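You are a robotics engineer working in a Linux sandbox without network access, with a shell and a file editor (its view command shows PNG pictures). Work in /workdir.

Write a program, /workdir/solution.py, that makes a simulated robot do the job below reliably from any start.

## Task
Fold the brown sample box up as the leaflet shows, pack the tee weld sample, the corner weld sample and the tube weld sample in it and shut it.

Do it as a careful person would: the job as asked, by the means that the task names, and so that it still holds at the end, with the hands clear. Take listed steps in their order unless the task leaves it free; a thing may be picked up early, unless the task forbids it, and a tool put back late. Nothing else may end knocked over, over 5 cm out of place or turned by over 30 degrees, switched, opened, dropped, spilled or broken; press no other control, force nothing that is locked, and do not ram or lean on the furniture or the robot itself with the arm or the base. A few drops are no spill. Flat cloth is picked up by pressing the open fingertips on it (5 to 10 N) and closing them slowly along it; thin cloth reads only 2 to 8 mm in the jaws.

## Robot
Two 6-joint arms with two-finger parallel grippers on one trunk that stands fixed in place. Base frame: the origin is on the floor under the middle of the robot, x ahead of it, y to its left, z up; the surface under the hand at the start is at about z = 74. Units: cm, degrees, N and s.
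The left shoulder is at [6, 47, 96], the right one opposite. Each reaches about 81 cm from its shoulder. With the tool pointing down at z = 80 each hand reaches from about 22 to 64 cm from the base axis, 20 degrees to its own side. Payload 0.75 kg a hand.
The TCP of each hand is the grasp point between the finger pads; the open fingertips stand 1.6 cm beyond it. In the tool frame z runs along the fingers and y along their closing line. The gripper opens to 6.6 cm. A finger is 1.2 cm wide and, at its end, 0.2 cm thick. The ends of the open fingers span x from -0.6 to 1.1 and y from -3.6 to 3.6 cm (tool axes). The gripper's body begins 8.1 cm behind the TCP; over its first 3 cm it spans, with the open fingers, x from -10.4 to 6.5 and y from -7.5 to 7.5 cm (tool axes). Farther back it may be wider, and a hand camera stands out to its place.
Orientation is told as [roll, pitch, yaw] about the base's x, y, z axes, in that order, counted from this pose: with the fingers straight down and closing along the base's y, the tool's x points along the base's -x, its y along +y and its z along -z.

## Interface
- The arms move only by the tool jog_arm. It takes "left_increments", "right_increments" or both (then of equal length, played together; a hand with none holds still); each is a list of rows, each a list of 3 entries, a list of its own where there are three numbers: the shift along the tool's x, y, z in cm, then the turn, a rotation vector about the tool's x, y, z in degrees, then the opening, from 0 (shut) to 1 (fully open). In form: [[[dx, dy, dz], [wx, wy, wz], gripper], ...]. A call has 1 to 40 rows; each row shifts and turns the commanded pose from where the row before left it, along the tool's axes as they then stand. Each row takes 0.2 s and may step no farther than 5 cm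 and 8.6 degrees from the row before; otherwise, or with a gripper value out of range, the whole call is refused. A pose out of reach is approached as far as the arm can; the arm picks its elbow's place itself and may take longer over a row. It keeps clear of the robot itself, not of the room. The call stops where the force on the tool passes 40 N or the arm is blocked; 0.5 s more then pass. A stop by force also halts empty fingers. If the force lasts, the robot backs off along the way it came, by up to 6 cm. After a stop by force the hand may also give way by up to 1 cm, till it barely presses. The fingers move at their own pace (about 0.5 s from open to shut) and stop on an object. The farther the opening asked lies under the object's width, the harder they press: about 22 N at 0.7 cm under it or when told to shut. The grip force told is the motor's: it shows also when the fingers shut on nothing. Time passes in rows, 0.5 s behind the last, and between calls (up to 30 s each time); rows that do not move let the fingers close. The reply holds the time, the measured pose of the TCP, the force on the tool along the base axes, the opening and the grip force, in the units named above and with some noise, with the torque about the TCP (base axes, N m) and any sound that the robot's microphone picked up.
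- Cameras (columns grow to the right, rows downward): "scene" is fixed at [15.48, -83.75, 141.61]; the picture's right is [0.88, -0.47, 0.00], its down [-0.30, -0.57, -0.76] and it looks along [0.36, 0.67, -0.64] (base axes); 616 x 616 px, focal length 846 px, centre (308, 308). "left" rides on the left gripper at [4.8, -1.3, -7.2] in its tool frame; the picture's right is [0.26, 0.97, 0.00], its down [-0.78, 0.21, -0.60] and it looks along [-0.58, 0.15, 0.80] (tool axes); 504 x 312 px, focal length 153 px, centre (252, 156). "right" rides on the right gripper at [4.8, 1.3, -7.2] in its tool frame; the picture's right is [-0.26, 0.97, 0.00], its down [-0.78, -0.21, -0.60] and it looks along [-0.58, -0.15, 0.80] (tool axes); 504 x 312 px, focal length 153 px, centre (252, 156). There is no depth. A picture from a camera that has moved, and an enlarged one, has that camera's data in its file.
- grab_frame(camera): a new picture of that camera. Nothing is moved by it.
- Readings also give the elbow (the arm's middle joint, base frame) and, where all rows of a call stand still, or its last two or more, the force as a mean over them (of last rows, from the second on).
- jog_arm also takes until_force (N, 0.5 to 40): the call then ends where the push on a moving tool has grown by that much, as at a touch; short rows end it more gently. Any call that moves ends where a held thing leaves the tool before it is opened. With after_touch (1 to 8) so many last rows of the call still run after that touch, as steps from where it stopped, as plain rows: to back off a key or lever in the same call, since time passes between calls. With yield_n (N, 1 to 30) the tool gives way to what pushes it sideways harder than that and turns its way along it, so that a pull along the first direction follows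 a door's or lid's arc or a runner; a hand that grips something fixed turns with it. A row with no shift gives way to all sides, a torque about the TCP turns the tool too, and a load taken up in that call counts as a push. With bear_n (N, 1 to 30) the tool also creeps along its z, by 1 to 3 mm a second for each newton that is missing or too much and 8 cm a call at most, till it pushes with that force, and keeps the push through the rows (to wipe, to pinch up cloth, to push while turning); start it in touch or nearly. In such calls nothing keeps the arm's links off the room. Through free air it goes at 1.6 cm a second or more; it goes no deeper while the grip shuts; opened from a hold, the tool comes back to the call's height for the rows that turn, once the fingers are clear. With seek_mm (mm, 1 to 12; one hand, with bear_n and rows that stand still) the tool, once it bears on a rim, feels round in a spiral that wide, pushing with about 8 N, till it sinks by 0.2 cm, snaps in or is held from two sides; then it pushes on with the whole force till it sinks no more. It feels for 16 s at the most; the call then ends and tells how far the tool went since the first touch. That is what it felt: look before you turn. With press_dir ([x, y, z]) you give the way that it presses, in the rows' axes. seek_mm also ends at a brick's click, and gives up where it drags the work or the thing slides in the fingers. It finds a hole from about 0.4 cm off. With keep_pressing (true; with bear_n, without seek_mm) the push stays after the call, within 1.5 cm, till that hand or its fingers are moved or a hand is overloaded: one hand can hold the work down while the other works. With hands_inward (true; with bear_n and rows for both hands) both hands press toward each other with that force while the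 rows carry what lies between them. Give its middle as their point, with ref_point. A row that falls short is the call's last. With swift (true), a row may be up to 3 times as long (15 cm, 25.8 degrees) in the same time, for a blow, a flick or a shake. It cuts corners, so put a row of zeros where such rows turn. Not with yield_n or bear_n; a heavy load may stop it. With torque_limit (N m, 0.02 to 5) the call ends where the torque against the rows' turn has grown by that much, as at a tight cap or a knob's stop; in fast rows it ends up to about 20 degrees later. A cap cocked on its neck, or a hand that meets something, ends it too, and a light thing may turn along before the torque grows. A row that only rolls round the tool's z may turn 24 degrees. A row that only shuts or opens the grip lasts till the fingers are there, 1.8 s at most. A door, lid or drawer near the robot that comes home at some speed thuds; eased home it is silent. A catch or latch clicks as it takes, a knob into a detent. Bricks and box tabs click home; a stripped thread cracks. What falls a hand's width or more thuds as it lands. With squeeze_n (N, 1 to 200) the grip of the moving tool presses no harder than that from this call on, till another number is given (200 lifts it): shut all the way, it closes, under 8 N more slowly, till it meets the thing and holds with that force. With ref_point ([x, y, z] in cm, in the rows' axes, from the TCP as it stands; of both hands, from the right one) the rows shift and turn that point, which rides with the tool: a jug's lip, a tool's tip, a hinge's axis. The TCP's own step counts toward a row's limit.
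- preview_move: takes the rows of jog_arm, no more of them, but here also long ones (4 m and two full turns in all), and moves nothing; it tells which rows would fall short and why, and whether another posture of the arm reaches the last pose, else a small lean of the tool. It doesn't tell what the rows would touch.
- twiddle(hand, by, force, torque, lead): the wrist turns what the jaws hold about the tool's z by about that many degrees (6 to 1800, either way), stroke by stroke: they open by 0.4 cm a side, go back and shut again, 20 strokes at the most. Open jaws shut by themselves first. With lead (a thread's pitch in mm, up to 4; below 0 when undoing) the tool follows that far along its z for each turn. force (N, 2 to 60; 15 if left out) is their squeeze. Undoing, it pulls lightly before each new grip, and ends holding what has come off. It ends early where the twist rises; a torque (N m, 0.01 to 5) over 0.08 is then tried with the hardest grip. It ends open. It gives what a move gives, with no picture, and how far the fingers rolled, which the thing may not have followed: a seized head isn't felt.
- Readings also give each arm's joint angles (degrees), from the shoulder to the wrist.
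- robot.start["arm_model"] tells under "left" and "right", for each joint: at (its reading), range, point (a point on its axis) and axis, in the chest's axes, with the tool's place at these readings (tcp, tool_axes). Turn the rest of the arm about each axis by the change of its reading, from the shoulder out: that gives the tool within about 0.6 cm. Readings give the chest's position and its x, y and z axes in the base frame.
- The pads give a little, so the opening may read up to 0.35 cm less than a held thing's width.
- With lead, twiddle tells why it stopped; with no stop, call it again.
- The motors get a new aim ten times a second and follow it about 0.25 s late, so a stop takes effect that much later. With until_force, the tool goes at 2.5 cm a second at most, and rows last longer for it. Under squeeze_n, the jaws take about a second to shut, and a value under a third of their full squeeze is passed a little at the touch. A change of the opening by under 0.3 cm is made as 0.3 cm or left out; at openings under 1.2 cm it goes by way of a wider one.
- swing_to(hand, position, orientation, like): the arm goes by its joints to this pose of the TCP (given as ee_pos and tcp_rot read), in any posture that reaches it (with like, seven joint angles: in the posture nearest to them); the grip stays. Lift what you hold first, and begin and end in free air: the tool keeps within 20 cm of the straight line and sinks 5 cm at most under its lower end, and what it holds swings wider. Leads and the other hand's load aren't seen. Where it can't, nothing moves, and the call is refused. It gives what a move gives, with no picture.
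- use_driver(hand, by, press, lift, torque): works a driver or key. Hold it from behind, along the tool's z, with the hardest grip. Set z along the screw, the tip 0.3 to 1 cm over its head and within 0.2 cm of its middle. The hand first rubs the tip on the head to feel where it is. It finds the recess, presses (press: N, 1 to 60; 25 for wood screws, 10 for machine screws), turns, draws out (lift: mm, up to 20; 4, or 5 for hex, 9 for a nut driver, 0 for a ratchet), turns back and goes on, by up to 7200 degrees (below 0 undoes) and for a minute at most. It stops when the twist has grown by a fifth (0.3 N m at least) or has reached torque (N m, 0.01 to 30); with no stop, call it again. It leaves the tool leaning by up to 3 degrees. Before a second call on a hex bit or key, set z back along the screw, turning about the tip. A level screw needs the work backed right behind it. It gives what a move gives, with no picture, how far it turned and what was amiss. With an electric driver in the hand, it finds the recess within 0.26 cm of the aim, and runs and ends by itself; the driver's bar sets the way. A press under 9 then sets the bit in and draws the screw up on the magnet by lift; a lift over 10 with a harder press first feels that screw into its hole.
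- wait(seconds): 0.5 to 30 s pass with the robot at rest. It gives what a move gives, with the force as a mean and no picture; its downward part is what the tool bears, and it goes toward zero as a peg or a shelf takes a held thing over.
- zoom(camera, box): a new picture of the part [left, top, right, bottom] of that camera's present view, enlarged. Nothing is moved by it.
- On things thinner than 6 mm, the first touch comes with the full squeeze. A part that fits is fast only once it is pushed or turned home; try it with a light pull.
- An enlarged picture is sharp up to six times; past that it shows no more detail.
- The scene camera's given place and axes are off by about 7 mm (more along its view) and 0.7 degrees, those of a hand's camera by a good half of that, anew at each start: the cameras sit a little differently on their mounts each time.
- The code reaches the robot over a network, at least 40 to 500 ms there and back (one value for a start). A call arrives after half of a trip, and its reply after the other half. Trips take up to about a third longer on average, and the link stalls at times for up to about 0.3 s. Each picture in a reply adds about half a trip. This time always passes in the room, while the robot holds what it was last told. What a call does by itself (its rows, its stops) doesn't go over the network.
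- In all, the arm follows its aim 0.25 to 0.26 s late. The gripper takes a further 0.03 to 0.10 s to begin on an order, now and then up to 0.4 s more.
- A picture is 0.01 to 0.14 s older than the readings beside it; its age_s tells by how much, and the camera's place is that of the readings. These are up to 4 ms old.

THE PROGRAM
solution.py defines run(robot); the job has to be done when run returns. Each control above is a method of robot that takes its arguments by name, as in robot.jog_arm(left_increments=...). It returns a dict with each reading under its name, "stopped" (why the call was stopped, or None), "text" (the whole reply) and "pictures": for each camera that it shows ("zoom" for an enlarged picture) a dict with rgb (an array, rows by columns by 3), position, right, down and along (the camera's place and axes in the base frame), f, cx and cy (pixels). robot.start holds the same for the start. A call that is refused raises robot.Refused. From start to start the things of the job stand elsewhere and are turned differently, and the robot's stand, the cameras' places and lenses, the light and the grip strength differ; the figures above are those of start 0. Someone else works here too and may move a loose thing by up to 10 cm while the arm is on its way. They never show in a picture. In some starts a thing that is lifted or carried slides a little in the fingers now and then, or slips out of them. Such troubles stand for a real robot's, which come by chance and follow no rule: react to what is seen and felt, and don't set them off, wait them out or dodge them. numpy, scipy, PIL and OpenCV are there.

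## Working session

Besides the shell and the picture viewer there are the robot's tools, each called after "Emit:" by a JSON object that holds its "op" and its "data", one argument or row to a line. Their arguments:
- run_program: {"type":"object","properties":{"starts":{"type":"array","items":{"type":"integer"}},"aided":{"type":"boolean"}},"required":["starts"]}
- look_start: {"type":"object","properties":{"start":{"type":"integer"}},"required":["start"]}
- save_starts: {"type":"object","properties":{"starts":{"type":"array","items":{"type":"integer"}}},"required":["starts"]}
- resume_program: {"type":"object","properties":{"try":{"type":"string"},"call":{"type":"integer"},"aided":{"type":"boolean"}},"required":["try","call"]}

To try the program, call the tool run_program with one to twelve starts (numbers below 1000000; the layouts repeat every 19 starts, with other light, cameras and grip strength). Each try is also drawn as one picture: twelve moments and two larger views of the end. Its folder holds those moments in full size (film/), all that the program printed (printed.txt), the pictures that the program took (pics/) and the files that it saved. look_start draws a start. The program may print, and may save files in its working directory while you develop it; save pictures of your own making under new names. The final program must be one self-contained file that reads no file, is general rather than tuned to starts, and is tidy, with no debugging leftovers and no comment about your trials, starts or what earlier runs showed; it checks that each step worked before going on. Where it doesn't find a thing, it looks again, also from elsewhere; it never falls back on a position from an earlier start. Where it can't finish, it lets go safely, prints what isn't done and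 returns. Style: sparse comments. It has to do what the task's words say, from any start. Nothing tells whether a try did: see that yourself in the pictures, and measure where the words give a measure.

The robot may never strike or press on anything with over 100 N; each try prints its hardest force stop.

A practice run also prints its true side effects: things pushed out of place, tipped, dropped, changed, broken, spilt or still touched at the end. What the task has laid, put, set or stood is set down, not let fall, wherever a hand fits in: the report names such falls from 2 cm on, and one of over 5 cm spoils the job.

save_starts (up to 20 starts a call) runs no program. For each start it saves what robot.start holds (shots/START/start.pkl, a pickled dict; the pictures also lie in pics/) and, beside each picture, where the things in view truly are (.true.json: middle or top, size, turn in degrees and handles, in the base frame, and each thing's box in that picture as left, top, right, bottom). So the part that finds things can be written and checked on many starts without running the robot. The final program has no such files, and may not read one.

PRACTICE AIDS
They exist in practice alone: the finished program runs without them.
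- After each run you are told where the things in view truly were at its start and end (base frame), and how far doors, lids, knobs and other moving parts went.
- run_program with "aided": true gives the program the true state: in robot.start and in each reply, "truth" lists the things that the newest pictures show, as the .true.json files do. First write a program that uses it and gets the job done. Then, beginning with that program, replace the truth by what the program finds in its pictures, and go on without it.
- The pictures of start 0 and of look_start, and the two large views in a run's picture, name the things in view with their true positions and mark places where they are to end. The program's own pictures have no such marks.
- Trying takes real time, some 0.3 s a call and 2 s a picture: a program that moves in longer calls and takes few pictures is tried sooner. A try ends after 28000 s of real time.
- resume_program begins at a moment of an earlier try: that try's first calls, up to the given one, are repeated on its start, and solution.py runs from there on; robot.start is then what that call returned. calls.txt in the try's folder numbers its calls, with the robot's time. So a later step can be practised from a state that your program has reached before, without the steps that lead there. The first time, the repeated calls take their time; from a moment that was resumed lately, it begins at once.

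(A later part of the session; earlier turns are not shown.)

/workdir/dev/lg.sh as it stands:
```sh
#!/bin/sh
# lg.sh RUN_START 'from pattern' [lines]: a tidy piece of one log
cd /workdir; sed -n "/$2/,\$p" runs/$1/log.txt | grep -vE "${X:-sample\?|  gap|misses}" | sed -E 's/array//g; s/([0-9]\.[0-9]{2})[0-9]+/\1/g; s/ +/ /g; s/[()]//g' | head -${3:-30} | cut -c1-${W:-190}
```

Emit:
{"op": "run_program", "data": {
  "starts": [24,26,29,35,36,37,20,104,107,105],
  "aided": true
}}

```text
start 24: the program ran to its end; ended at 779 s after 467 calls; force stops 0; side effects: none; picture: runs/094_start24/film.png
truly, at the start (base frame, cm): brown sample box middle [47.7, 6.0, 74.1], turned -35.0 degrees; tee weld sample middle [26.9, 12.7, 75.0], turned -14.0 degrees; brown sample box inside top [47.8, 6.1, 74.3], turned -35.0 degrees; corner weld sample middle [32.5, 22.8, 75.0], turned 52.0 degrees; tube weld sample middle [54.0, -20.4, 75.0], turned -80.0 degrees; brown sample box inner wall middle [40.8, -4.0, 74.1], turned to 0.0 degrees (shut 90.0, open 0.0); brown sample box wall top middle [42.1, -2.1, 74.1], turned to -0.0 degrees (shut 90.0, open 0.0); brown sample box front wall middle [43.4, -0.3, 74.1], turned to -0.0 degrees (shut 90.0, open 0.0); brown sample box left front ear middle [34.2, 6.0, 74.1], turned to -0.0 degrees (shut 90.0, open 0.0); brown sample box left back ear middle [42.9, 18.5, 74.1], turned to 0.0 degrees (shut 90.0, open 0.0); brown sample box left side middle [38.6, 12.4, 74.1], turned to 0.0 degrees (shut 90.0, open 0.0); brown sample box left lid wing middle [48.0, 24.1, 74.1], turned to 0.0 degrees (shut 90.0, open 0.0); brown sample box right front ear middle [52.4, -6.7, 74.1], turned to -0.0 degrees (shut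 90.0, open 0.0); brown sample box back wall middle [52.1, 12.3, 74.1], turned to -0.0 degrees (shut 90.0, open 0.0); brown sample box lid middle [56.1, 18.1, 74.1], turned to -0.0 degrees (shut 90.0, open 0.0); brown sample box right side middle [56.8, -0.3, 74.1], turned to 0.0 degrees (shut 90.0, open 0.0)
truly, at the end (base frame, cm): brown sample box middle [43.8, 4.3, 74.2], turned -43.0 degrees; tee weld sample middle [27.9, 32.4, 75.0], turned -13.0 degrees; brown sample box inside top [43.9, 4.4, 74.3], turned -43.0 degrees; corner weld sample middle [27.9, 22.6, 75.0], turned 48.0 degrees; tube weld sample middle [54.0, -20.4, 75.0], turned -80.0 degrees; brown sample box left lid wing middle [46.6, 22.1, 74.2], turned to 0.3 degrees (shut 90.0, open 0.0); brown sample box left side middle [37.2, 10.5, 76.1], turned to 92.3 degrees (shut 90.0, open 0.0); brown sample box left back ear middle [42.3, 12.7, 76.0], turned to 95.1 degrees (shut 90.0, open 0.0); brown sample box left front ear middle [35.3, 4.9, 76.0], turned to 89.9 degrees (shut 90.0, open 0.0); brown sample box inner wall middle [38.0, -2.0, 79.7], turned to 24.5 degrees (shut 90.0, open 0.0); brown sample box wall top middle [38.1, -1.8, 77.5], turned to 12.6 degrees (shut 90.0, open 0.0); brown sample box back wall middle [49.0, 9.9, 74.2], turned to -0.0 degrees (shut 90.0, open 0.0); brown sample box lid middle [53.8, 15.0, 74.2], turned to 0.0 degrees (shut 90.0, open 0.0); brown sample box right front ear middle [45.1, -4.1, 76.0], turned to 91.5 degrees (shut 90.0, open 0.0); brown sample box front wall middle [39.1, -0.8, 75.7], turned to 50.4 degrees (shut 90.0, open 0.0); brown sample box lid flap middle [58.4, 19.9, 74.2], turned to 0.2 degrees (shut 90.0, open 0.0)
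truly, parts that move: brown sample box inner wall turns from 90 (shut) to 0 (open) degrees: 0 at the start, -1.4 to 69.4 on the way, 24.5 at the end; brown sample box wall top turns from 90 (shut) to 0 (open) degrees: -0 at the start, -9.1 to 97.6 on the way, 12.6 at the end; brown sample box front wall turns from 90 (shut) to 0 (open) degrees: -0 at the start, -0.2 to 91.3 on the way, 50.4 at the end; brown sample box left front ear turns from 90 (shut) to 0 (open) degrees: -0 at the start, -68.7 to 172 on the way, 89.9 at the end; brown sample box left back ear turns from 90 (shut) to 0 (open) degrees: 0 at the start, -68.6 to 172 on the way, 95.1 at the end; brown sample box left side turns from 90 (shut) to 0 (open) degrees: 0 at the start, 0 to 157.3 on the way, 92.3 at the end; brown sample box left lid wing turns from 90 (shut) to 0 (open) degrees: 0 at the start, 0 to 0.4 on the way, 0.3 at the end; brown sample box right front ear turns from 90 (shut) to 0 (open) degrees: -0 at the start, -65.4 to 172 on the way, 91.5 at the end

start 26: the program ran to its end; ended at 717 s after 518 calls; force stops 0; side effects: lab box on the floor; picture: runs/094_start26/film.png
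truly, at the start (base frame, cm): brown sample box middle [38.4, -0.5, 74.1], turned -80.0 degrees; tee weld sample middle [34.2, 21.3, 75.0], turned 0.0 degrees; brown sample box inside top [38.6, -0.5, 74.3], turned -80.0 degrees; corner weld sample middle [62.2, 21.0, 75.0], turned -143.0 degrees; tube weld sample middle [40.5, -18.0, 75.0], turned -156.0 degrees; brown sample box right front ear middle [32.8, -12.8, 74.1], turned to -0.0 degrees (shut 90.0, open 0.0); brown sample box right side middle [40.5, -11.4, 74.1], turned to 0.0 degrees (shut 90.0, open 0.0); brown sample box front wall middle [30.9, -1.9, 74.1], turned to -0.0 degrees (shut 90.0, open 0.0); brown sample box wall top middle [28.7, -2.3, 74.1], turned to -0.0 degrees (shut 90.0, open 0.0); brown sample box inner wall middle [26.5, -2.7, 74.1], turned to -0.0 degrees (shut 90.0, open 0.0); brown sample box right back ear middle [47.9, -10.0, 74.1], turned to 0.0 degrees (shut 90.0, open 0.0); brown sample box back wall middle [45.9, 0.9, 74.1], turned to -0.0 degrees (shut 90.0, open 0.0); brown sample box left front ear middle [28.8, 9.0, 74.1], turned to -0.0 degrees (shut 90.0, open 0.0); brown sample box left side middle [36.4, 10.4, 74.1], turned to 0.0 degrees (shut 90.0, open 0.0); brown sample box right lid wing middle [55.0, -7.7, 74.1], turned to 0.0 degrees (shut 90.0, open 0.0); brown sample box left back ear middle [43.8, 11.8, 74.1], turned to 0.0 degrees (shut 90.0, open 0.0)
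truly, at the end (base frame, cm): brown sample box middle [22.1, -11.4, 4.1], turned -119.0 degrees; tee weld sample middle [30.8, 2.7, 75.0], turned -123.0 degrees; corner weld sample middle [49.7, 19.8, 75.0], turned -143.0 degrees; tube weld sample middle [44.1, -26.8, 75.0], turned -159.0 degrees
truly, parts that move: brown sample box right front ear turns from 90 (shut) to 0 (open) degrees: -0 at the start, -58.9 to 172 on the way, 89.5 at the end; brown sample box right side turns from 90 (shut) to 0 (open) degrees: 0 at the start, -0.1 to 154.1 on the way, 88.9 at the end; brown sample box front wall turns from 90 (shut) to 0 (open) degrees: -0 at the start, -0.2 to 92.9 on the way, 89.3 at the end; brown sample box wall top turns from 90 (shut) to 0 (open) degrees: -0 at the start, -0.7 to 97.3 on the way, 79.1 at the end; brown sample box inner wall turns from 90 (shut) to 0 (open) degrees: -0 at the start, -1.6 to 110 on the way, 99.7 at the end; brown sample box right back ear turns from 90 (shut) to 0 (open) degrees: 0 at the start, -58.8 to 172 on the way, 91.5 at the end; brown sample box back wall turns from 90 (shut) to 0 (open) degrees: -0 at the start, -0.3 to 90.7 on the way, 90.7 at the end; brown sample box left front ear turns from 90 (shut) to 0 (open) degrees: -0 at the start, -48.1 to 172 on the way, 89.5 at the end

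start 29: the program ran to its end; ended at 1027 s after 712 calls; force stops 2, the hardest at 40 N; side effects: none; picture: runs/094_start29/film.png
truly, at the start (base frame, cm): brown sample box middle [40.6, 12.9, 74.1], turned -64.0 degrees; tee weld sample middle [35.9, 34.5, 75.0], turned 124.0 degrees; brown sample box inside top [40.7, 13.0, 74.3], turned -64.0 degrees; corner weld sample middle [24.6, 31.6, 75.0], turned -96.0 degrees; tube weld sample middle [52.8, -5.5, 75.0], turned -95.0 degrees; brown sample box inner wall middle [29.6, 7.6, 74.1], turned to 0.0 degrees (shut 90.0, open 0.0); brown sample box wall top middle [31.6, 8.6, 74.1], turned to -0.0 degrees (shut 90.0, open 0.0); brown sample box front wall middle [33.7, 9.6, 74.1], turned to -0.0 degrees (shut 90.0, open 0.0); brown sample box right front ear middle [38.4, -0.5, 74.1], turned to -0.0 degrees (shut 90.0, open 0.0); brown sample box right side middle [45.4, 2.9, 74.1], turned to 0.0 degrees (shut 90.0, open 0.0); brown sample box left front ear middle [28.8, 19.5, 74.1], turned to -0.0 degrees (shut 90.0, open 0.0); brown sample box left side middle [35.7, 22.9, 74.1], turned to 0.0 degrees (shut 90.0, open 0.0); brown sample box back wall middle [47.4, 16.2, 74.1], turned to -0.0 degrees (shut 90.0, open 0.0); brown sample box right back ear middle [52.2, 6.2, 74.1], turned to 0.0 degrees (shut 90.0, open 0.0); brown sample box left back ear middle [42.5, 26.2, 74.1], turned to 0.0 degrees (shut 90.0, open 0.0); brown sample box lid middle [53.8, 19.3, 74.1], turned to -0.0 degrees (shut 90.0, open 0.0)
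truly, at the end (base frame, cm): brown sample box middle [45.5, 5.3, 74.1], turned -71.0 degrees; tee weld sample middle [35.9, 34.5, 75.0], turned 124.0 degrees; brown sample box inside top [45.6, 5.3, 74.3], turned -71.0 degrees; corner weld sample middle [24.6, 31.6, 75.0], turned -96.0 degrees; tube weld sample middle [54.6, -15.2, 75.0], turned -94.0 degrees; brown sample box left side middle [42.5, 13.9, 76.1], turned to 91.8 degrees (shut 90.0, open 0.0); brown sample box left front ear middle [38.3, 9.9, 76.0], turned to 91.7 degrees (shut 90.0, open 0.0); brown sample box left back ear middle [48.8, 13.8, 76.0], turned to 72.6 degrees (shut 90.0, open 0.0); brown sample box inner wall middle [38.1, 2.7, 79.3], turned to 22.1 degrees (shut 90.0, open 0.0); brown sample box wall top middle [37.4, 2.5, 77.1], turned to 47.3 degrees (shut 90.0, open 0.0); brown sample box front wall middle [38.7, 2.9, 75.5], turned to 42.6 degrees (shut 90.0, open 0.0); brown sample box left lid wing middle [56.3, 19.7, 74.2], turned to 0.4 degrees (shut 90.0, open 0.0); sample box leaflet middle [62.1, 42.7, 87.3], turned -39.0 degrees; brown sample box right front ear middle [42.7, -2.8, 76.1], turned to 92.4 degrees (shut 90.0, open 0.0); brown sample box back wall middle [52.7, 7.8, 74.2], turned to 0.0 degrees (shut 90.0, open 0.0); brown sample box right side middle [48.5, -3.4, 76.1], turned to 89.3 degrees (shut 90.0, open 0.0)
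truly, parts that move: brown sample box inner wall turns from 90 (shut) to 0 (open) degrees: 0 at the start, 0 to 55.5 on the way, 22.1 at the end; brown sample box wall top turns from 90 (shut) to 0 (open) degrees: -0 at the start, -1.1 to 89.1 on the way, 47.3 at the end; brown sample box front wall turns from 90 (shut) to 0 (open) degrees: -0 at the start, -0.3 to 92 on the way, 42.6 at the end; brown sample box right front ear turns from 90 (shut) to 0 (open) degrees: -0 at the start, -42.5 to 172 on the way, 92.4 at the end; brown sample box right side turns from 90 (shut) to 0 (open) degrees: 0 at the start, -0.1 to 149.8 on the way, 89.3 at the end; brown sample box left front ear turns from 90 (shut) to 0 (open) degrees: -0 at the start, -74.6 to 172 on the way, 91.7 at the end; brown sample box left side turns from 90 (shut) to 0 (open) degrees: 0 at the start, -0.2 to 159.2 on the way, 91.8 at the end; brown sample box back wall turns from 90 (shut) to 0 (open) degrees: -0 at the start, -1 to 1.5 on the way, 0 at the end

start 35: the program ran to its end; ended at 755 s after 499 calls; force stops 0; side effects: none; picture: runs/094_start35/film.png
truly, at the start (base frame, cm): brown sample box middle [34.3, 2.6, 74.1], turned -97.0 degrees; tee weld sample middle [59.3, 14.1, 75.0], turned 152.0 degrees; brown sample box inside top [34.4, 2.6, 74.3], turned -97.0 degrees; corner weld sample middle [28.6, 19.8, 75.0], turned -7.0 degrees; tube weld sample middle [36.2, -28.5, 75.0], turned 78.0 degrees; brown sample box right side middle [33.0, -8.4, 74.1], turned to 0.0 degrees (shut 90.0, open 0.0); brown sample box left side middle [35.5, 13.6, 74.1], turned to 0.0 degrees (shut 90.0, open 0.0); brown sample box right front ear middle [25.3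, -7.5, 74.1], turned to -0.0 degrees (shut 90.0, open 0.0); brown sample box right back ear middle [40.5, -9.3, 74.1], turned to 0.0 degrees (shut 90.0, open 0.0); brown sample box left front ear middle [27.8, 14.5, 74.1], turned to -0.0 degrees (shut 90.0, open 0.0); brown sample box left back ear middle [43.0, 12.7, 74.1], turned to 0.0 degrees (shut 90.0, open 0.0); brown sample box front wall middle [26.7, 3.5, 74.1], turned to -0.0 degrees (shut 90.0, open 0.0); brown sample box wall top middle [24.4, 3.7, 74.1], turned to -0.0 degrees (shut 90.0, open 0.0); brown sample box right lid wing middle [48.0, -9.2, 74.1], turned to 0.0 degrees (shut 90.0, open 0.0); brown sample box inner wall middle [22.2, 4.0, 74.1], turned to -0.0 degrees (shut 90.0, open 0.0); brown sample box back wall middle [41.8, 1.7, 74.1], turned to -0.0 degrees (shut 90.0, open 0.0)
truly, at the end (base frame, cm): brown sample box middle [33.6, -3.0, 74.1], turned -35.0 degrees; brown sample box inside top [33.7, -2.8, 74.3], turned -35.0 degrees; brown sample box wall top middle [30.6, -7.3, 78.1], turned to 77.1 degrees (shut 90.0, open 0.0); brown sample box front wall middle [30.4, -7.6, 76.1], turned to 89.4 degrees (shut 90.0, open 0.0); brown sample box inner wall middle [30.8, -7.0, 76.3], turned to 101.6 degrees (shut 90.0, open 0.0); brown sample box left back ear middle [31.1, 5.4, 76.0], turned to 89.4 degrees (shut 90.0, open 0.0); brown sample box right side middle [41.1, -8.2, 76.1], turned to 90.0 degrees (shut 90.0, open 0.0); brown sample box lid middle [34.0, -2.4, 77.8], turned to 95.9 degrees (shut 90.0, open 0.0); brown sample box left lid wing middle [26.9, 2.4, 76.4], turned to 96.5 degrees (shut 90.0, open 0.0); brown sample box left side middle [26.2, 2.3, 76.1],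 turned to 91.4 degrees (shut 90.0, open 0.0); brown sample box back wall middle [36.9, 1.8, 76.1], turned to 87.0 degrees (shut 90.0, open 0.0)
truly, parts that move: brown sample box right side turns from 90 (shut) to 0 (open) degrees: 0 at the start, -0.1 to 157.9 on the way, 90 at the end; brown sample box left side turns from 90 (shut) to 0 (open) degrees: 0 at the start, 0 to 152.8 on the way, 91.4 at the end; brown sample box right front ear turns from 90 (shut) to 0 (open) degrees: -0 at the start, -69.2 to 172 on the way, 89.5 at the end; brown sample box right back ear turns from 90 (shut) to 0 (open) degrees: 0 at the start, -69.2 to 172 on the way, 92 at the end; brown sample box left front ear turns from 90 (shut) to 0 (open) degrees: -0 at the start, -53.8 to 172 on the way, 89.5 at the end; brown sample box left back ear turns from 90 (shut) to 0 (open) degrees: 0 at the start, -53.8 to 172 on the way, 89.4 at the end; brown sample box front wall turns from 90 (shut) to 0 (open) degrees: -0 at the start, -0.2 to 91.3 on the way, 89.4 at the end; brown sample box wall top turns from 90 (shut) to 0 (open) degrees: -0 at the start, -0 to 88.1 on the way, 77.1 at the end

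start 36: the program ran to its end; ended at 787 s after 504 calls; force stops 0; side effects: none; picture: runs/094_start36/film.png
truly, at the start (base frame, cm): brown sample box middle [41.0, 4.3, 74.1], turned -63.0 degrees; tee weld sample middle [35.3, 31.4, 75.0], turned -142.0 degrees; brown sample box inside top [41.2, 4.4, 74.3], turned -63.0 degrees; tube weld sample middle [61.0, -7.0, 75.0], turned 22.0 degrees; sample box leaflet middle [57.4, 48.3, 87.3], turned -51.0 degrees; brown sample box right front ear middle [39.2, -9.1, 74.1], turned to -0.0 degrees (shut 90.0, open 0.0); brown sample box left back ear middle [42.7, 17.6, 74.1], turned to 0.0 degrees (shut 90.0, open 0.0); brown sample box left lid wing middle [49.8, 20.1, 74.1], turned to 0.0 degrees (shut 90.0, open 0.0); brown sample box inner wall middle [30.2, -1.2, 74.1], turned to 0.0 degrees (shut 90.0, open 0.0); brown sample box wall top middle [32.2, -0.2, 74.1], turned to -0.0 degrees (shut 90.0, open 0.0); brown sample box front wall middle [34.2, 0.9, 74.1], turned to -0.0 degrees (shut 90.0, open 0.0); brown sample box right side middle [46.1, -5.6, 74.1], turned to 0.0 degrees (shut 90.0, open 0.0); brown sample box left side middle [36.0, 14.2, 74.1], turned to 0.0 degrees (shut 90.0, open 0.0); brown sample box right back ear middle [52.8, -2.1, 74.1], turned to 0.0 degrees (shut 90.0, open 0.0); brown sample box left front ear middle [29.1, 10.7, 74.1], turned to -0.0 degrees (shut 90.0, open 0.0); brown sample box back wall middle [47.8, 7.8, 74.1], turned to -0.0 degrees (shut 90.0, open 0.0)
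truly, at the end (base frame, cm): brown sample box middle [33.5, -1.6, 74.1], turned -34.0 degrees; brown sample box inside top [33.6, -1.4, 74.3], turned -34.0 degrees; brown sample box right front ear middle [36.1, -9.7, 76.0], turned to 89.5 degrees (shut 90.0, open 0.0); brown sample box wall top middle [30.5, -6.0, 78.1], turned to 79.3 degrees (shut 90.0, open 0.0); brown sample box front wall middle [30.3, -6.3, 76.1], turned to 89.3 degrees (shut 90.0, open 0.0); brown sample box inner wall middle [30.7, -5.7, 76.3], turned to 99.5 degrees (shut 90.0, open 0.0); brown sample box lid flap middle [31.0, -5.3, 75.9], turned to 82.8 degrees (shut 90.0, open 0.0); brown sample box right side middle [41.1, -6.6, 76.1], turned to 91.8 degrees (shut 90.0, open 0.0); brown sample box right lid wing middle [40.9, -5.9, 76.3], turned to 97.7 degrees (shut 90.0, open 0.0); brown sample box left lid wing middle [26.7, 3.7, 76.3], turned to 96.6 degrees (shut 90.0, open 0.0); brown sample box left side middle [26.0, 3.5, 76.1], turned to 91.8 degrees (shut 90.0, open 0.0); brown sample box lid middle [33.9, -1.0, 77.7], turned to 96.5 degrees (shut 90.0, open 0.0); sample box leaflet middle [57.4, 48.3, 87.3], turned -51.0 degrees; brown sample box back wall middle [36.7, 3.2, 76.1], turned to 87.1 degrees (shut 90.0, open 0.0)
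truly, parts that move: brown sample box right front ear turns from 90 (shut) to 0 (open) degrees: -0 at the start, -70.3 to 172 on the way, 89.5 at the end; brown sample box left back ear turns from 90 (shut) to 0 (open) degrees: 0 at the start, -70 to 172 on the way, 95.4 at the end; brown sample box left lid wing turns from 90 (shut) to 0 (open) degrees: 0 at the start, 0 to 170.2 on the way, 96.6 at the end; brown sample box inner wall turns from 90 (shut) to 0 (open) degrees: 0 at the start, -1.4 to 110.4 on the way, 99.5 at the end; brown sample box wall top turns from 90 (shut) to 0 (open) degrees: -0 at the start, -0.2 to 98.6 on the way, 79.3 at the end; brown sample box front wall turns from 90 (shut) to 0 (open) degrees: -0 at the start, -0.1 to 91.4 on the way, 89.3 at the end; brown sample box right side turns from 90 (shut) to 0 (open) degrees: 0 at the start, -0.1 to 157.6 on the way, 91.8 at the end; brown sample box left side turns from 90 (shut) to 0 (open) degrees: 0 at the start, 0 to 157.8 on the way, 91.8 at the end

start 37: the program ran to its end; ended at 521 s after 378 calls; force stops 0; side effects: lab box is still touched; picture: runs/094_start37/film.png
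truly, at the start (base frame, cm): brown sample box middle [45.4, 10.1, 74.1], turned -32.0 degrees; tee weld sample middle [32.9, 24.6, 75.0], turned -150.0 degrees; brown sample box inside top [45.5, 10.3, 74.3], turned -32.0 degrees; corner weld sample middle [36.7, 33.1, 75.0], turned -38.0 degrees; tube weld sample middle [59.5, -7.3, 75.0], turned 172.0 degrees; brown sample box inner wall middle [38.9, -0.2, 74.1], turned to 0.0 degrees (shut 90.0, open 0.0); brown sample box wall top middle [40.1, 1.7, 74.1], turned to -0.0 degrees (shut 90.0, open 0.0); brown sample box front wall middle [41.4, 3.7, 74.1], turned to -0.0 degrees (shut 90.0, open 0.0); brown sample box left front ear middle [31.9, 9.5, 74.1], turned to -0.0 degrees (shut 90.0, open 0.0); brown sample box right front ear middle [50.7, -2.3, 74.1], turned to -0.0 degrees (shut 90.0, open 0.0); brown sample box left back ear middle [40.1, 22.4, 74.1], turned to 0.0 degrees (shut 90.0, open 0.0); brown sample box left lid wing middle [44.9, 28.2, 74.1], turned to 0.0 degrees (shut 90.0, open 0.0); brown sample box left side middle [36.0, 16.1, 74.1], turned to 0.0 degrees (shut 90.0, open 0.0); brown sample box right side middle [54.8, 4.2, 74.1], turned to 0.0 degrees (shut 90.0, open 0.0); brown sample box back wall middle [49.5, 16.6, 74.1], turned to -0.0 degrees (shut 90.0, open 0.0); brown sample box lid middle [53.3, 22.6, 74.1], turned to -0.0 degrees (shut 90.0, open 0.0)
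truly, at the end (base frame, cm): brown sample box middle [47.0, 9.6, 74.1], turned -60.0 degrees; tee weld sample middle [28.3, 32.6, 75.0], turned -151.0 degrees; brown sample box inside top [47.1, 9.7, 74.3], turned -60.0 degrees; corner weld sample middle [36.7, 33.1, 75.0], turned -38.0 degrees; tube weld sample middle [60.6, -14.8, 75.0], turned 173.0 degrees; brown sample box left back ear middle [48.3, 18.7, 76.3], turned to 81.0 degrees (shut 90.0, open 0.0); brown sample box inner wall middle [36.4, 3.5, 74.2], turned to -0.0 degrees (shut 90.0, open 0.0); brown sample box wall top middle [38.4, 4.7, 74.2], turned to -0.1 degrees (shut 90.0, open 0.0); brown sample box left side middle [42.3, 17.8, 76.1], turned to 82.3 degrees (shut 90.0, open 0.0); brown sample box front wall middle [40.4, 5.8, 74.2], turned to -0.0 degrees (shut 90.0, open 0.0); brown sample box back wall middle [53.6, 13.4, 74.2], turned to 0.4 degrees (shut 90.0, open 0.0); brown sample box left front ear middle [39.3, 13.3, 76.4], turned to 102.2 degrees (shut 90.0, open 0.0); brown sample box right front ear middle [46.1, 1.1, 76.3], turned to 96.9 degrees (shut 90.0, open 0.0); brown sample box right back ear middle [54.9, 6.0, 76.3], turned to 96.2 degrees (shut 90.0, open 0.0); brown sample box lid middle [59.7, 17.0, 74.2], turned to -0.3 degrees (shut 90.0, open 0.0); brown sample box left lid wing middle [54.9, 25.9, 74.2], turned to 0.3 degrees (shut 90.0, open 0.0)
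truly, parts that move: brown sample box inner wall turns from 90 (shut) to 0 (open) degrees: 0 at the start, -0.9 to 0.2 on the way, -0 at the end; brown sample box wall top turns from 90 (shut) to 0 (open) degrees: -0 at the start, -1 to 0.2 on the way, -0.1 at the end; brown sample box front wall turns from 90 (shut) to 0 (open) degrees: -0 at the start, -0.1 to 2.3 on the way, -0 at the end; brown sample box left front ear turns from 90 (shut) to 0 (open) degrees: -0 at the start, -70.6 to 172 on the way, 102.2 at the end; brown sample box right front ear turns from 90 (shut) to 0 (open) degrees: -0 at the start, -69.9 to 172 on the way, 96.9 at the end; brown sample box left back ear turns from 90 (shut) to 0 (open) degrees: 0 at the start, -70.6 to 172 on the way, 81 at the end; brown sample box left lid wing turns from 90 (shut) to 0 (open) degrees: 0 at the start, 0 to 0.4 on the way, 0.3 at the end; brown sample box left side turns from 90 (shut) to 0 (open) degrees: 0 at the start, -0.2 to 157.9 on the way, 82.3 at the end

start 20: the program ran to its end; ended at 749 s after 472 calls; force stops 1, the hardest at 40 N; side effects: lab box is still touched; picture: runs/094_start20/film.png
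truly, at the start (base frame, cm): brown sample box middle [37.8, 7.5, 74.1], turned -41.0 degrees; tee weld sample middle [42.0, 33.8, 75.0], turned -104.0 degrees; brown sample box inside top [37.9, 7.7, 74.3], turned -41.0 degrees; corner weld sample middle [32.4, 24.4, 75.0], turned 0.0 degrees; tube weld sample middle [49.0, -17.0, 75.0], turned 41.0 degrees; sample box leaflet middle [61.2, 42.3, 87.3], turned -31.0 degrees; brown sample box left lid wing middle [40.0, 25.5, 74.1], turned to 0.0 degrees (shut 90.0, open 0.0); brown sample box inner wall middle [29.8, -1.6, 74.1], turned to 0.0 degrees (shut 90.0, open 0.0); brown sample box wall top middle [31.3, 0.1, 74.1], turned to -0.0 degrees (shut 90.0, open 0.0); brown sample box front wall middle [32.8, 1.8, 74.1], turned to -0.0 degrees (shut 90.0, open 0.0); brown sample box left back ear middle [34.4, 20.5, 74.1], turned to 0.0 degrees (shut 90.0, open 0.0); brown sample box right front ear middle [41.1, -5.6, 74.1], turned to -0.0 degrees (shut 90.0, open 0.0); brown sample box lid flap middle [51.8, 23.7, 74.1], turned to 0.0 degrees (shut 90.0, open 0.0); brown sample box lid middle [47.5, 18.6, 74.1], turned to -0.0 degrees (shut 90.0, open 0.0); brown sample box left front ear middle [24.3, 9.0, 74.1], turned to -0.0 degrees (shut 90.0, open 0.0); brown sample box right side middle [46.2, 0.2, 74.1], turned to 0.0 degrees (shut 90.0, open 0.0)
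truly, at the end (base frame, cm): brown sample box middle [41.7, 3.6, 74.1], turned -40.0 degrees; tee weld sample middle [42.3, 35.7, 75.0], turned -105.0 degrees; brown sample box inside top [41.8, 3.7, 74.3], turned -40.0 degrees; corner weld sample middle [29.7, 28.1, 75.0], turned -1.0 degrees; tube weld sample middle [52.9, -19.0, 75.0], turned 42.0 degrees; brown sample box back wall middle [46.6, 9.4, 74.2], turned to 0.5 degrees (shut 90.0, open 0.0); brown sample box inner wall middle [36.6, -2.5, 79.8], turned to 10.0 degrees (shut 90.0, open 0.0); brown sample box left back ear middle [39.7, 11.9, 76.1], turned to 96.5 degrees (shut 90.0, open 0.0); brown sample box wall top middle [36.5, -2.6, 77.6], turned to 33.5 degrees (shut 90.0, open 0.0); brown sample box front wall middle [37.3, -1.7, 75.7], turned to 51.6 degrees (shut 90.0, open 0.0); brown sample box right back ear middle [50.4, 3.1, 76.1], turned to 91.7 degrees (shut 90.0, open 0.0); brown sample box left side middle [34.8, 9.5, 76.1], turned to 90.4 degrees (shut 90.0, open 0.0); brown sample box right front ear middle [43.6, -4.6, 76.1], turned to 97.8 degrees (shut 90.0, open 0.0); brown sample box lid middle [51.2, 14.8, 74.2], turned to -0.5 degrees (shut 90.0, open 0.0); brown sample box left front ear middle [33.2, 3.9, 76.1], turned to 92.3 degrees (shut 90.0, open 0.0); brown sample box right side middle [48.7, -2.4, 76.1], turned to 90.0 degrees (shut 90.0, open 0.0)
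truly, parts that move: brown sample box left lid wing turns from 90 (shut) to 0 (open) degrees: 0 at the start, 0 to 0.5 on the way, 0.5 at the end; brown sample box inner wall turns from 90 (shut) to 0 (open) degrees: 0 at the start, -1.4 to 35.6 on the way, 10 at the end; brown sample box wall top turns from 90 (shut) to 0 (open) degrees: -0 at the start, -0 to 97.8 on the way, 33.5 at the end; brown sample box front wall turns from 90 (shut) to 0 (open) degrees: -0 at the start, -0.1 to 92.5 on the way, 51.6 at the end; brown sample box left back ear turns from 90 (shut) to 0 (open) degrees: 0 at the start, -68.1 to 172 on the way, 96.5 at the end; brown sample box right front ear turns from 90 (shut) to 0 (open) degrees: -0 at the start, -55.4 to 172 on the way, 97.8 at the end; brown sample box lid flap turns from 90 (shut) to 0 (open) degrees: 0 at the start, 0 to 0.6 on the way, 0.6 at the end; brown sample box lid turns from 90 (shut) to 0 (open) degrees: -0 at the start, -0.5 to 0.6 on the way, -0.5 at the end

start 104: the program ran to its end; ended at 926 s after 566 calls; force stops 0; side effects: none; picture: runs/094_start104/film.png
truly, at the start (base frame, cm): brown sample box middle [44.8, -20.1, 74.1], turned 95.0 degrees; tee weld sample middle [27.0, -5.0, 75.0], turned 18.0 degrees; brown sample box inside top [44.6, -20.1, 74.3], turned 95.0 degrees; corner weld sample middle [36.0, 11.4, 75.0], turned -135.0 degrees; tube weld sample middle [27.6, -45.2, 75.0], turned -143.0 degrees; brown sample box right lid wing middle [29.0, -11.3, 74.1], turned to 0.0 degrees (shut 90.0, open 0.0); brown sample box right back ear middle [36.3, -9.7, 74.1], turned to 0.0 degrees (shut 90.0, open 0.0); brown sample box right side middle [43.9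, -9.0, 74.1], turned to 0.0 degrees (shut 90.0, open 0.0); brown sample box left back ear middle [38.2, -31.8, 74.1], turned to 0.0 degrees (shut 90.0, open 0.0); brown sample box left lid wing middle [30.7, -31.4, 74.1], turned to 0.0 degrees (shut 90.0, open 0.0); brown sample box left side middle [45.7, -31.2, 74.1], turned to 0.0 degrees (shut 90.0, open 0.0); brown sample box lid middle [30.1, -21.4, 74.1], turned to -0.0 degrees (shut 90.0, open 0.0); brown sample box back wall middle [37.2, -20.8, 74.1], turned to -0.0 degrees (shut 90.0, open 0.0); brown sample box lid flap middle [23.5, -21.9, 74.1], turned to 0.0 degrees (shut 90.0, open 0.0); brown sample box right front ear middle [51.6, -8.4, 74.1], turned to -0.0 degrees (shut 90.0, open 0.0); brown sample box left front ear middle [53.4, -30.5, 74.1], turned to -0.0 degrees (shut 90.0, open 0.0)
truly, at the end (base frame, cm): brown sample box middle [33.8, -1.9, 74.1], turned -37.0 degrees; brown sample box inside top [33.9, -1.7, 74.3], turned -37.0 degrees; brown sample box wall top middle [30.6, -6.2, 78.1], turned to 79.2 degrees (shut 90.0, open 0.0); brown sample box front wall middle [30.4, -6.4, 76.1], turned to 89.4 degrees (shut 90.0, open 0.0); brown sample box inner wall middle [30.8, -5.9, 76.3], turned to 99.6 degrees (shut 90.0, open 0.0); brown sample box right side middle [41.1, -7.3, 76.1], turned to 91.4 degrees (shut 90.0, open 0.0); brown sample box left lid wing middle [27.3, 3.6, 76.4], turned to 98.0 degrees (shut 90.0, open 0.0); brown sample box right lid wing middle [40.9, -6.5, 76.4], turned to 98.1 degrees (shut 90.0, open 0.0); brown sample box left side middle [26.5, 3.6, 76.1], turned to 91.6 degrees (shut 90.0, open 0.0); brown sample box lid middle [34.2, -1.3, 77.8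], turned to 95.7 degrees (shut 90.0, open 0.0); brown sample box back wall middle [37.3, 2.7, 76.1], turned to 87.0 degrees (shut 90.0, open 0.0)
truly, parts that move: brown sample box right lid wing turns from 90 (shut) to 0 (open) degrees: 0 at the start, 0 to 172 on the way, 98.1 at the end; brown sample box right back ear turns from 90 (shut) to 0 (open) degrees: 0 at the start, -54.3 to 168.5 on the way, 89.4 at the end; brown sample box right side turns from 90 (shut) to 0 (open) degrees: 0 at the start, -0.1 to 152.9 on the way, 91.4 at the end; brown sample box left back ear turns from 90 (shut) to 0 (open) degrees: 0 at the start, -64.6 to 172 on the way, 97.1 at the end; brown sample box left lid wing turns from 90 (shut) to 0 (open) degrees: 0 at the start, 0 to 172 on the way, 98 at the end; brown sample box left side turns from 90 (shut) to 0 (open) degrees: 0 at the start, 0 to 156.3 on the way, 91.6 at the end; brown sample box lid turns from 90 (shut) to 0 (open) degrees: -0 at the start, -1.4 to 95.7 on the way, 95.7 at the end; brown sample box back wall turns from 90 (shut) to 0 (open) degrees: -0 at the start, -1.6 to 90.9 on the way, 87 at the end

start 107: the program ran to its end; ended at 872 s after 574 calls; force stops 0; side effects: none; picture: runs/094_start107/film.png
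truly, at the start (base frame, cm): brown sample box middle [46.5, -2.7, 74.1], turned 75.0 degrees; tee weld sample middle [27.7, 23.3, 75.0], turned -3.0 degrees; brown sample box inside top [46.3, -2.7, 74.3], turned 75.0 degrees; corner weld sample middle [43.9, 33.5, 75.0], turned -1.0 degrees; tube weld sample middle [29.0, -13.8, 75.0], turned 9.0 degrees; brown sample box left lid wing middle [29.4, -8.6, 74.1], turned to 0.0 degrees (shut 90.0, open 0.0); brown sample box lid middle [32.2, 1.1, 74.1], turned to -0.0 degrees (shut 90.0, open 0.0); brown sample box right back ear middle [42.0, 10.0, 74.1], turned to 0.0 degrees (shut 90.0, open 0.0); brown sample box lid flap middle [25.8, 2.8, 74.1], turned to 0.0 degrees (shut 90.0, open 0.0); brown sample box left back ear middle [36.3, -11.5, 74.1], turned to 0.0 degrees (shut 90.0, open 0.0); brown sample box right lid wing middle [34.6, 10.9, 74.1], turned to 0.0 degrees (shut 90.0, open 0.0); brown sample box back wall middle [39.1, -0.7, 74.1], turned to -0.0 degrees (shut 90.0, open 0.0); brown sample box right side middle [49.3, 8.1, 74.1], turned to 0.0 degrees (shut 90.0, open 0.0); brown sample box left side middle [43.6, -13.4, 74.1], turned to 0.0 degrees (shut 90.0, open 0.0); brown sample box right front ear middle [56.8, 6.0, 74.1], turned to -0.0 degrees (shut 90.0, open 0.0); brown sample box left front ear middle [51.1, -15.4, 74.1], turned to -0.0 degrees (shut 90.0, open 0.0)
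truly, at the end (base frame, cm): brown sample box middle [33.6, -2.1, 74.1], turned -37.0 degrees; brown sample box inside top [33.7, -1.9, 74.3], turned -37.0 degrees; brown sample box wall top middle [30.3, -6.4, 78.1], turned to 78.0 degrees (shut 90.0, open 0.0); brown sample box front wall middle [30.2, -6.6, 76.1], turned to 89.4 degrees (shut 90.0, open 0.0); brown sample box inner wall middle [30.6, -6.1, 76.3], turned to 100.7 degrees (shut 90.0, open 0.0); brown sample box right side middle [40.9, -7.6, 76.1], turned to 89.8 degrees (shut 90.0, open 0.0); brown sample box right lid wing middle [40.7, -6.8, 76.3], turned to 95.6 degrees (shut 90.0, open 0.0); brown sample box left lid wing middle [27.1, 3.5, 76.3], turned to 97.4 degrees (shut 90.0, open 0.0); brown sample box left side middle [26.3, 3.4, 76.1], turned to 90.1 degrees (shut 90.0, open 0.0); brown sample box lid middle [34.0, -1.5, 77.7], turned to 96.6 degrees (shut 90.0, open 0.0); brown sample box back wall middle [37.0, 2.5, 76.1], turned to 87.1 degrees (shut 90.0, open 0.0); brown sample box right back ear middle [42.3, -2.0, 76.1], turned to 89.6 degrees (shut 90.0, open 0.0)
truly, parts that move: brown sample box left lid wing turns from 90 (shut) to 0 (open) degrees: 0 at the start, 0 to 171.4 on the way, 97.4 at the end; brown sample box lid turns from 90 (shut) to 0 (open) degrees: -0 at the start, -4 to 96.6 on the way, 96.6 at the end; brown sample box right back ear turns from 90 (shut) to 0 (open) degrees: 0 at the start, -44.1 to 172 on the way, 89.6 at the end; brown sample box lid flap turns from 90 (shut) to 0 (open) degrees: 0 at the start, 0 to 107.3 on the way, 82.8 at the end; brown sample box left back ear turns from 90 (shut) to 0 (open) degrees: 0 at the start, -54.2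 to 172 on the way, 96.6 at the end; brown sample box right lid wing turns from 90 (shut) to 0 (open) degrees: 0 at the start, 0 to 168.7 on the way, 95.6 at the end; brown sample box back wall turns from 90 (shut) to 0 (open) degrees: -0 at the start, -0.3 to 90.9 on the way, 87.1 at the end; brown sample box right side turns from 90 (shut) to 0 (open) degrees: 0 at the start, -0.1 to 150.9 on the way, 89.8 at the end

start 105: the program ran to its end; ended at 652 s after 359 calls; force stops 0; side effects: lab box is still touched; picture: runs/094_start105/film.png
truly, at the start (base frame, cm): brown sample box middle [40.6, 12.9, 74.1], turned -64.0 degrees; tee weld sample middle [35.9, 34.5, 75.0], turned 124.0 degrees; brown sample box inside top [40.7, 13.0, 74.3], turned -64.0 degrees; corner weld sample middle [24.6, 31.6, 75.0], turned -96.0 degrees; tube weld sample middle [52.8, -5.5, 75.0], turned -95.0 degrees; brown sample box inner wall middle [29.6, 7.6, 74.1], turned to 0.0 degrees (shut 90.0, open 0.0); brown sample box wall top middle [31.6, 8.6, 74.1], turned to -0.0 degrees (shut 90.0, open 0.0); brown sample box front wall middle [33.7, 9.6, 74.1], turned to -0.0 degrees (shut 90.0, open 0.0); brown sample box right front ear middle [38.4, -0.5, 74.1], turned to -0.0 degrees (shut 90.0, open 0.0); brown sample box left front ear middle [28.8, 19.5, 74.1], turned to -0.0 degrees (shut 90.0, open 0.0); brown sample box right side middle [45.4, 2.9, 74.1], turned to 0.0 degrees (shut 90.0, open 0.0); brown sample box left side middle [35.7, 22.9, 74.1], turned to 0.0 degrees (shut 90.0, open 0.0); brown sample box back wall middle [47.4, 16.2, 74.1], turned to -0.0 degrees (shut 90.0, open 0.0); brown sample box right back ear middle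 [52.2, 6.2, 74.1], turned to 0.0 degrees (shut 90.0, open 0.0); sample box leaflet middle [62.1, 42.7, 87.3], turned -39.0 degrees; brown sample box left back ear middle [42.5, 26.2, 74.1], turned to 0.0 degrees (shut 90.0, open 0.0)
truly, at the end (base frame, cm): brown sample box middle [47.8, 7.1, 74.1], turned -65.0 degrees; tee weld sample middle [35.9, 34.5, 75.0], turned 124.0 degrees; brown sample box inside top [47.9, 7.2, 74.3], turned -65.0 degrees; corner weld sample middle [24.6, 31.6, 75.0], turned -96.0 degrees; tube weld sample middle [57.1, -15.2, 75.0], turned -94.0 degrees; brown sample box left back ear middle [49.8, 15.7, 76.0], turned to 86.0 degrees (shut 90.0, open 0.0); brown sample box inner wall middle [36.8, 1.9, 74.2], turned to -0.1 degrees (shut 90.0, open 0.0); brown sample box wall top middle [38.8, 2.8, 74.2], turned to -0.0 degrees (shut 90.0, open 0.0); brown sample box left side middle [43.9, 15.3, 76.1], turned to 90.9 degrees (shut 90.0, open 0.0); brown sample box front wall middle [40.9, 3.8, 74.2], turned to -0.0 degrees (shut 90.0, open 0.0); brown sample box back wall middle [54.7, 10.3, 74.2], turned to 0.4 degrees (shut 90.0, open 0.0); brown sample box left front ear middle [40.4, 11.0, 76.1], turned to 98.8 degrees (shut 90.0, open 0.0); brown sample box right front ear middle [46.1, -1.3, 76.3], turned to 95.3 degrees (shut 90.0, open 0.0); brown sample box right back ear middle [55.5, 2.9, 76.3], turned to 93.8 degrees (shut 90.0, open 0.0); brown sample box lid middle [61.1, 13.4, 74.2], turned to -0.3 degrees (shut 90.0, open 0.0); brown sample box left lid wing middle [57.0, 22.6, 74.2], turned to 0.3 degrees (shut 90.0, open 0.0)
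truly, parts that move: brown sample box inner wall turns from 90 (shut) to 0 (open) degrees: 0 at the start, -0.4 to 0.5 on the way, -0.1 at the end; brown sample box wall top turns from 90 (shut) to 0 (open) degrees: -0 at the start, -0.4 to 0.7 on the way, -0 at the end; brown sample box front wall turns from 90 (shut) to 0 (open) degrees: -0 at the start, -0.1 to 2.1 on the way, -0 at the end; brown sample box right front ear turns from 90 (shut) to 0 (open) degrees: -0 at the start, -69.7 to 172 on the way, 95.3 at the end; brown sample box left front ear turns from 90 (shut) to 0 (open) degrees: -0 at the start, -65.2 to 172 on the way, 98.8 at the end; brown sample box right side turns from 90 (shut) to 0 (open) degrees: 0 at the start, -0.1 to 157.7 on the way, 85.3 at the end; brown sample box left side turns from 90 (shut) to 0 (open) degrees: 0 at the start, 0 to 156.5 on the way, 90.9 at the end; brown sample box back wall turns from 90 (shut) to 0 (open) degrees: -0 at the start, -0.4 to 0.5 on the way, 0.4 at the end
```

```bash
cd /workdir && for s in 24 29 20; do echo "== $s"; X='sample\?|  gap|misses|drag' W=170 dev/lg.sh 094_start$s 'STEP raise the front wall 0' 24 | sed -E 's/(lbe|rbe)=\S+ //g'; done
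```

```text
== 24
STEP raise the front wall 0
share 2.24, 'right', Plane2.0, -1, 0,, 2, 4, 40, 30, 315
 look #237 t=392 317/1 ls=92/88 rs=89/85 lfe=96/94 rfe=97/93 [ 43.2 0. -41.7] err[ 0. -0.1 0.3]
table -0.02 0.62 edge [ 8.27 -0.05]
 snap #245 t=410 lifted ls=92/88 rs=89/85 lfe=96/94 rfe=97/93 wt=0/4 iw=0/-1 [ 43.4 0.8 -41.7] err[-0.2 0.1 -0.7]
 look #249 t=413 273/8 ls=90/88 rs=92/85 lfe=96/94 rfe=97/93 fw=-2/0 wt=7/4 iw=-4/-1 [ 43.6 0.5 -41.1] err[-0. -0.2 -0.1]
STEP raise the front wall 1
share 2.24, 'right', Plane2.0, -1, 0,, 2, 4, 40, 30, 315
 look #253 t=416 311/1 ls=90/88 rs=93/85 lfe=96/94 rfe=97/93 fw=-3/0 wt=7/4 iw=-4/-1 [ 43.6 0.6 -41. ] err[-0. -0.1 -0. ]
table -0.01 0.63 edge [ 8.19 -0.03]
 snap #259 t=430 lifted ls=90/88 rs=93/85 lfe=96/94 rfe=97/93 fw=-3/38 wt=7/21 iw=-4/11 [ 43.8 0.8 -41. ] err[ 0. -0.2 -0. ]
 look #263 t=433 277/2 ls=91/88 rs=95/85 lfe=96/94 rfe=97/93 fw=10/15 wt=19/7 iw=-6/1 [ 43.9 0.8 -40.9] err[ 0.1 -0.2 0.1]
 snap #266 t=442 peak ls=91/87 rs=95/85 lfe=96/102 rfe=97/102 fw=10/91 wt=19/21 iw=-6/8 [ 43.9 0.8 -40.9] err[ 0.1 -0.2 0.1]
 look #270 t=445 339/3 ls=92/87 rs=94/85 lfe=96/94 rfe=97/94 fw=44/46 wt=8/8 iw=8/2 [ 43.8 0.9 -40.6] err[ 0. -0.1 0.4]
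CHECKPOINT raised #270 t=445 real 363
STEP lock the front wall 0
share 2.93, 'right', 90, 30, -45, 90, 30, -45
 look #275 t=452 346/3 ls=93/87 rs=93/85 lfe=95/94 rfe=96/94 fw=43/45 wt=8/8 iw=7/1 [ 43.8 1. -40.9] err[ 0.1 -0.1 0.1]
 look #280 t=460 367/7 ls=97/92 rs=95/92 lfe=94/94 rfe=95/94 fw=44/45 wt=7/8 iw=7/1 [ 43.8 1. -41.6] err[ 0.1 -0.1 0.4]
share 1.66, 'right', Plane-2.0, -1, -20,, 2, 4, 40, 30, 315
 look #284 t=464 514/36 ls=93/92 rs=97/92 lfe=94/94 rfe=95/94 fw=44/45 wt=9/8 iw=7/1 [ 43.6 1. -41.3] err[-0.1 -0.1 0.7]
 snap #289 t=477 over ls=93/92 rs=97/92 lfe=94/94 rfe=95/94 fw=44/89 wt=9/69 iw=7/11 [ 43.9 1.5 -41.3] err[ 0.2 -0. 1.7]
 snap #291 t=480 down -0.3 ls=93/92 rs=97/92 lfe=94/89 rfe=95/89 fw=44/87 wt=9/96 iw=7/33 [ 43.8 1.5 -41.3] err[0.1 0. 1.7]
 snap #293 t=484 closed 3.39 ls=93/92 rs=97/92 lfe=94/89 rfe=95/89 fw=44/84 wt=9/81 iw=7/52 [ 43.8 1.4 -41.3] err[0.1 0. 0.7]
== 29
STEP raise the front wall 0
share 1.52, 'right', Plane2.0, -1, -20,, -5, 3, 12, 90, 45
 look #283 t=433 351/22 ls=96/92 rs=89/83 lfe=95/92 rfe=96/92 wt=0/1 [ 41.3 11.3 -70.2] err[0.1 0.3 0.8]
table 0.16 0.65 edge [7.95 0.16]
 snap #291 t=450 lifted ls=96/92 rs=89/83 lfe=95/92 rfe=96/92 [ 41.6 11.9 -70.2] err[-0.5 0.2 -4.2]
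 look #295 t=452 304/7 ls=97/92 rs=86 lfe=94/92 rfe=90/92 fw=-2/0 wt=13/1 iw=-9/0 [ 42.1 12. -65.1] err[0. 0.3 0.9]
STEP raise the front wall 1
TROUBLE raise the front wall the hands cannot get at the box
 snap #296 t=452 ls=97/92 rs=86 lfe=94/92 rfe=90/92 fw=-2/0 wt=13/1 iw=-9/0 [ 42.1 12. -65.1] err[0. 0.3 0.9]
 look #302 t=463 699/3 ls=95/92 rs=85 lfe=94/92 rfe=89/92 wt=13/1 iw=-10/0 [ 42.2 11.9 -65. ] err[0.1 0.2 1. ]
place front 1.29, [ 40.71, 10.42, -77.01]
 look #306 t=469 574/2 ls=95/92 rs=85 lfe=95/92 rfe=89/92 wt=12/1 iw=-10/0 [ 42.2 11.9 -65. ] err[0.1 0.2 1. ]
 look #316 t=481 612/3 ls=96/92 rs=85 lfe=94/91 rfe=89/92 wt=12/1 iw=-11/0 [ 41.6 11.1 -72.2] err[0.1 0.2 0.8]
 look #320 t=483 586/2 ls=95/92 rs=85 lfe=94/91 rfe=89/92 fw=1/-0 wt=12/1 iw=-13/0 [ 41.6 11.1 -72.1] err[0.1 0.2 0.9]
 look #330 t=495 632/1 ls=95/92 rs=84 lfe=93/91 rfe=88/92 fw=2/0 wt=12/1 iw=-14/0 [ 40.9 10.6 -76.3] err[0.1 0.1 0.7]
STEP raise the front wall 2
share 2.59, 'right', Plane2.0, -1, -20,, 2, 4, 40, 60, 225
 look #334 t=501 357/28 ls=96/92 rs=85/83 lfe=93/91 rfe=88/92 fw=1/0 wt=12/1 iw=-13/0 [ 40.9 10.7 -76.3] err[0.1 0.2 0.7]
table 0.14 0.65 edge [8.04 0.15]
 snap #342 t=518 lifted ls=96/92 rs=85/83 lfe=93/91 rfe=88/92 fw=1/52 wt=12/10 iw=-13/8 [ 41.2 11.4 -76.3] err[ 0. 0.4 -0.3]
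 look #346 t=521 283/33 ls=96/92 rs=85/83 lfe=93/91 rfe=88/92 fw=22/23 wt=7/1 iw=-5/1 [ 41.3 11.3 -75.7] err[0.1 0.3 0.3]
 snap #349 t=529 peak ls=96/92 rs=85/83 lfe=93/116 rfe=88/106 fw=22/92 wt=7/22 iw=-5/10 [ 41.4 11.4 -75.7] err[0.2 0.3 0.3]
 look #353 t=532 314/43 ls=95/92 rs=85/83 lfe=93/92 rfe=88/92 fw=45/46 wt=8/8 iw=7/2 [ 41.4 11.4 -75.5] err[0.2 0.3 0.5]
CHECKPOINT raised #353 t=532 real 488
== 20
STEP raise the front wall 0
share 2.17, 'right', Plane2.0, -1, 0,, 2, 4, 40, 30, 315
 look #241 t=384 340/2 ls=86/84 rs=90/84 lfe=96/92 rfe=96/98 [ 43.4 0.7 -42.4] err[-0. -0.7 -1.4]
table 0.02 0.65 edge [8.37 0. ]
 snap #249 t=400 lifted ls=86/84 rs=90/84 lfe=96/92 rfe=96/98 wt=0/4 iw=0/-1 [ 43.7 1.8 -42.4] err[-0.1 -0.4 -1.4]
 look #253 t=403 307/1 ls=85/84 rs=88/84 lfe=96/92 rfe=96/98 wt=4/4 iw=-3/-1 [ 43.8 1.5 -42.5] err[ 0. -0.7 -1.5]
STEP raise the front wall 1
share 2.17, 'right', Plane2.0, -1, 0,, 2, 4, 40, 30, 315
 look #257 t=406 312/3 ls=85/84 rs=88/84 lfe=96/92 rfe=96/98 fw=1/0 wt=4/4 iw=-3/-1 [ 43.8 1.5 -42.5] err[ 0. -0.7 -1.5]
table 0.02 0.65 edge [ 8.28 -0.01]
 snap #263 t=419 lifted ls=85/84 rs=88/84 lfe=96 rfe=96/98 fw=1/36 wt=4/23 iw=-3/12 [ 44. 1.8 -42.5] err[ 0. -0.6 -1.5]
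 look #267 t=421 304/2 ls=85/84 rs=88/84 lfe=96 rfe=96/98 fw=14/13 wt=9/8 [ 44.1 1.8 -42. ] err[ 0.1 -0.6 -1. ]
 snap #270 t=430 peak ls=85/83 rs=88/84 lfe=96 rfe=96/119 fw=14/92 wt=9/21 iw=-1/7 [ 44.1 1.8 -42. ] err[ 0.1 -0.6 -1. ]
 look #274 t=433 346/3 ls=84/83 rs=89/84 lfe=96/92 rfe=96/98 fw=45/46 wt=11/9 iw=4/2 [ 44.1 1.8 -41.9] err[ 0.1 -0.7 -0.9]
CHECKPOINT raised #274 t=433 real 357
STEP lock the front wall 0
share 2.80, 'right', 90, 30, -45, 90, 30, -45
 look #279 t=439 403/2 ls=87/83 rs=90/84 lfe=94/92 rfe=96/98 fw=43/45 wt=11/9 iw=5/1 [ 43.9 1.9 -42.1] err[ 0. -0.7 -1.1]
 look #284 t=446 409/2 ls=94/91 rs=94/90 lfe=93/92 rfe=97/98 fw=42/45 wt=12/9 iw=5/1 [ 43.8 2.1 -42.8] err[ 0. -0.6 -0.8]
share 0.88, 'right', Plane2.0, -1, 10,, -2, 4, 40, 0, 315
 look #288 t=450 378/23 ls=93/91 rs=96/90 lfe=93/92 rfe=97/98 fw=45/45 wt=10/9 iw=3/1 [ 43.9 2. -42.5] err[ 0.1 -0.7 -0.5]
 snap #293 t=462 over ls=93/90 rs=96/90 lfe=93/92 rfe=97/98 fw=45/87 wt=10/68 iw=3/11 [ 43.8 2.2 -42.5] err[-0.1 -0.6 -0.5]
 snap #295 t=465 down 2.38 ls=93/91 rs=96/92 lfe=93/92 rfe=97/98 fw=45/85 wt=10/90 iw=3/25 [ 44.2 2.7 -42.5] err[-0.1 -0.5 -1.5]
TROUBLE lock the front wall the inner wall does not go down
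```

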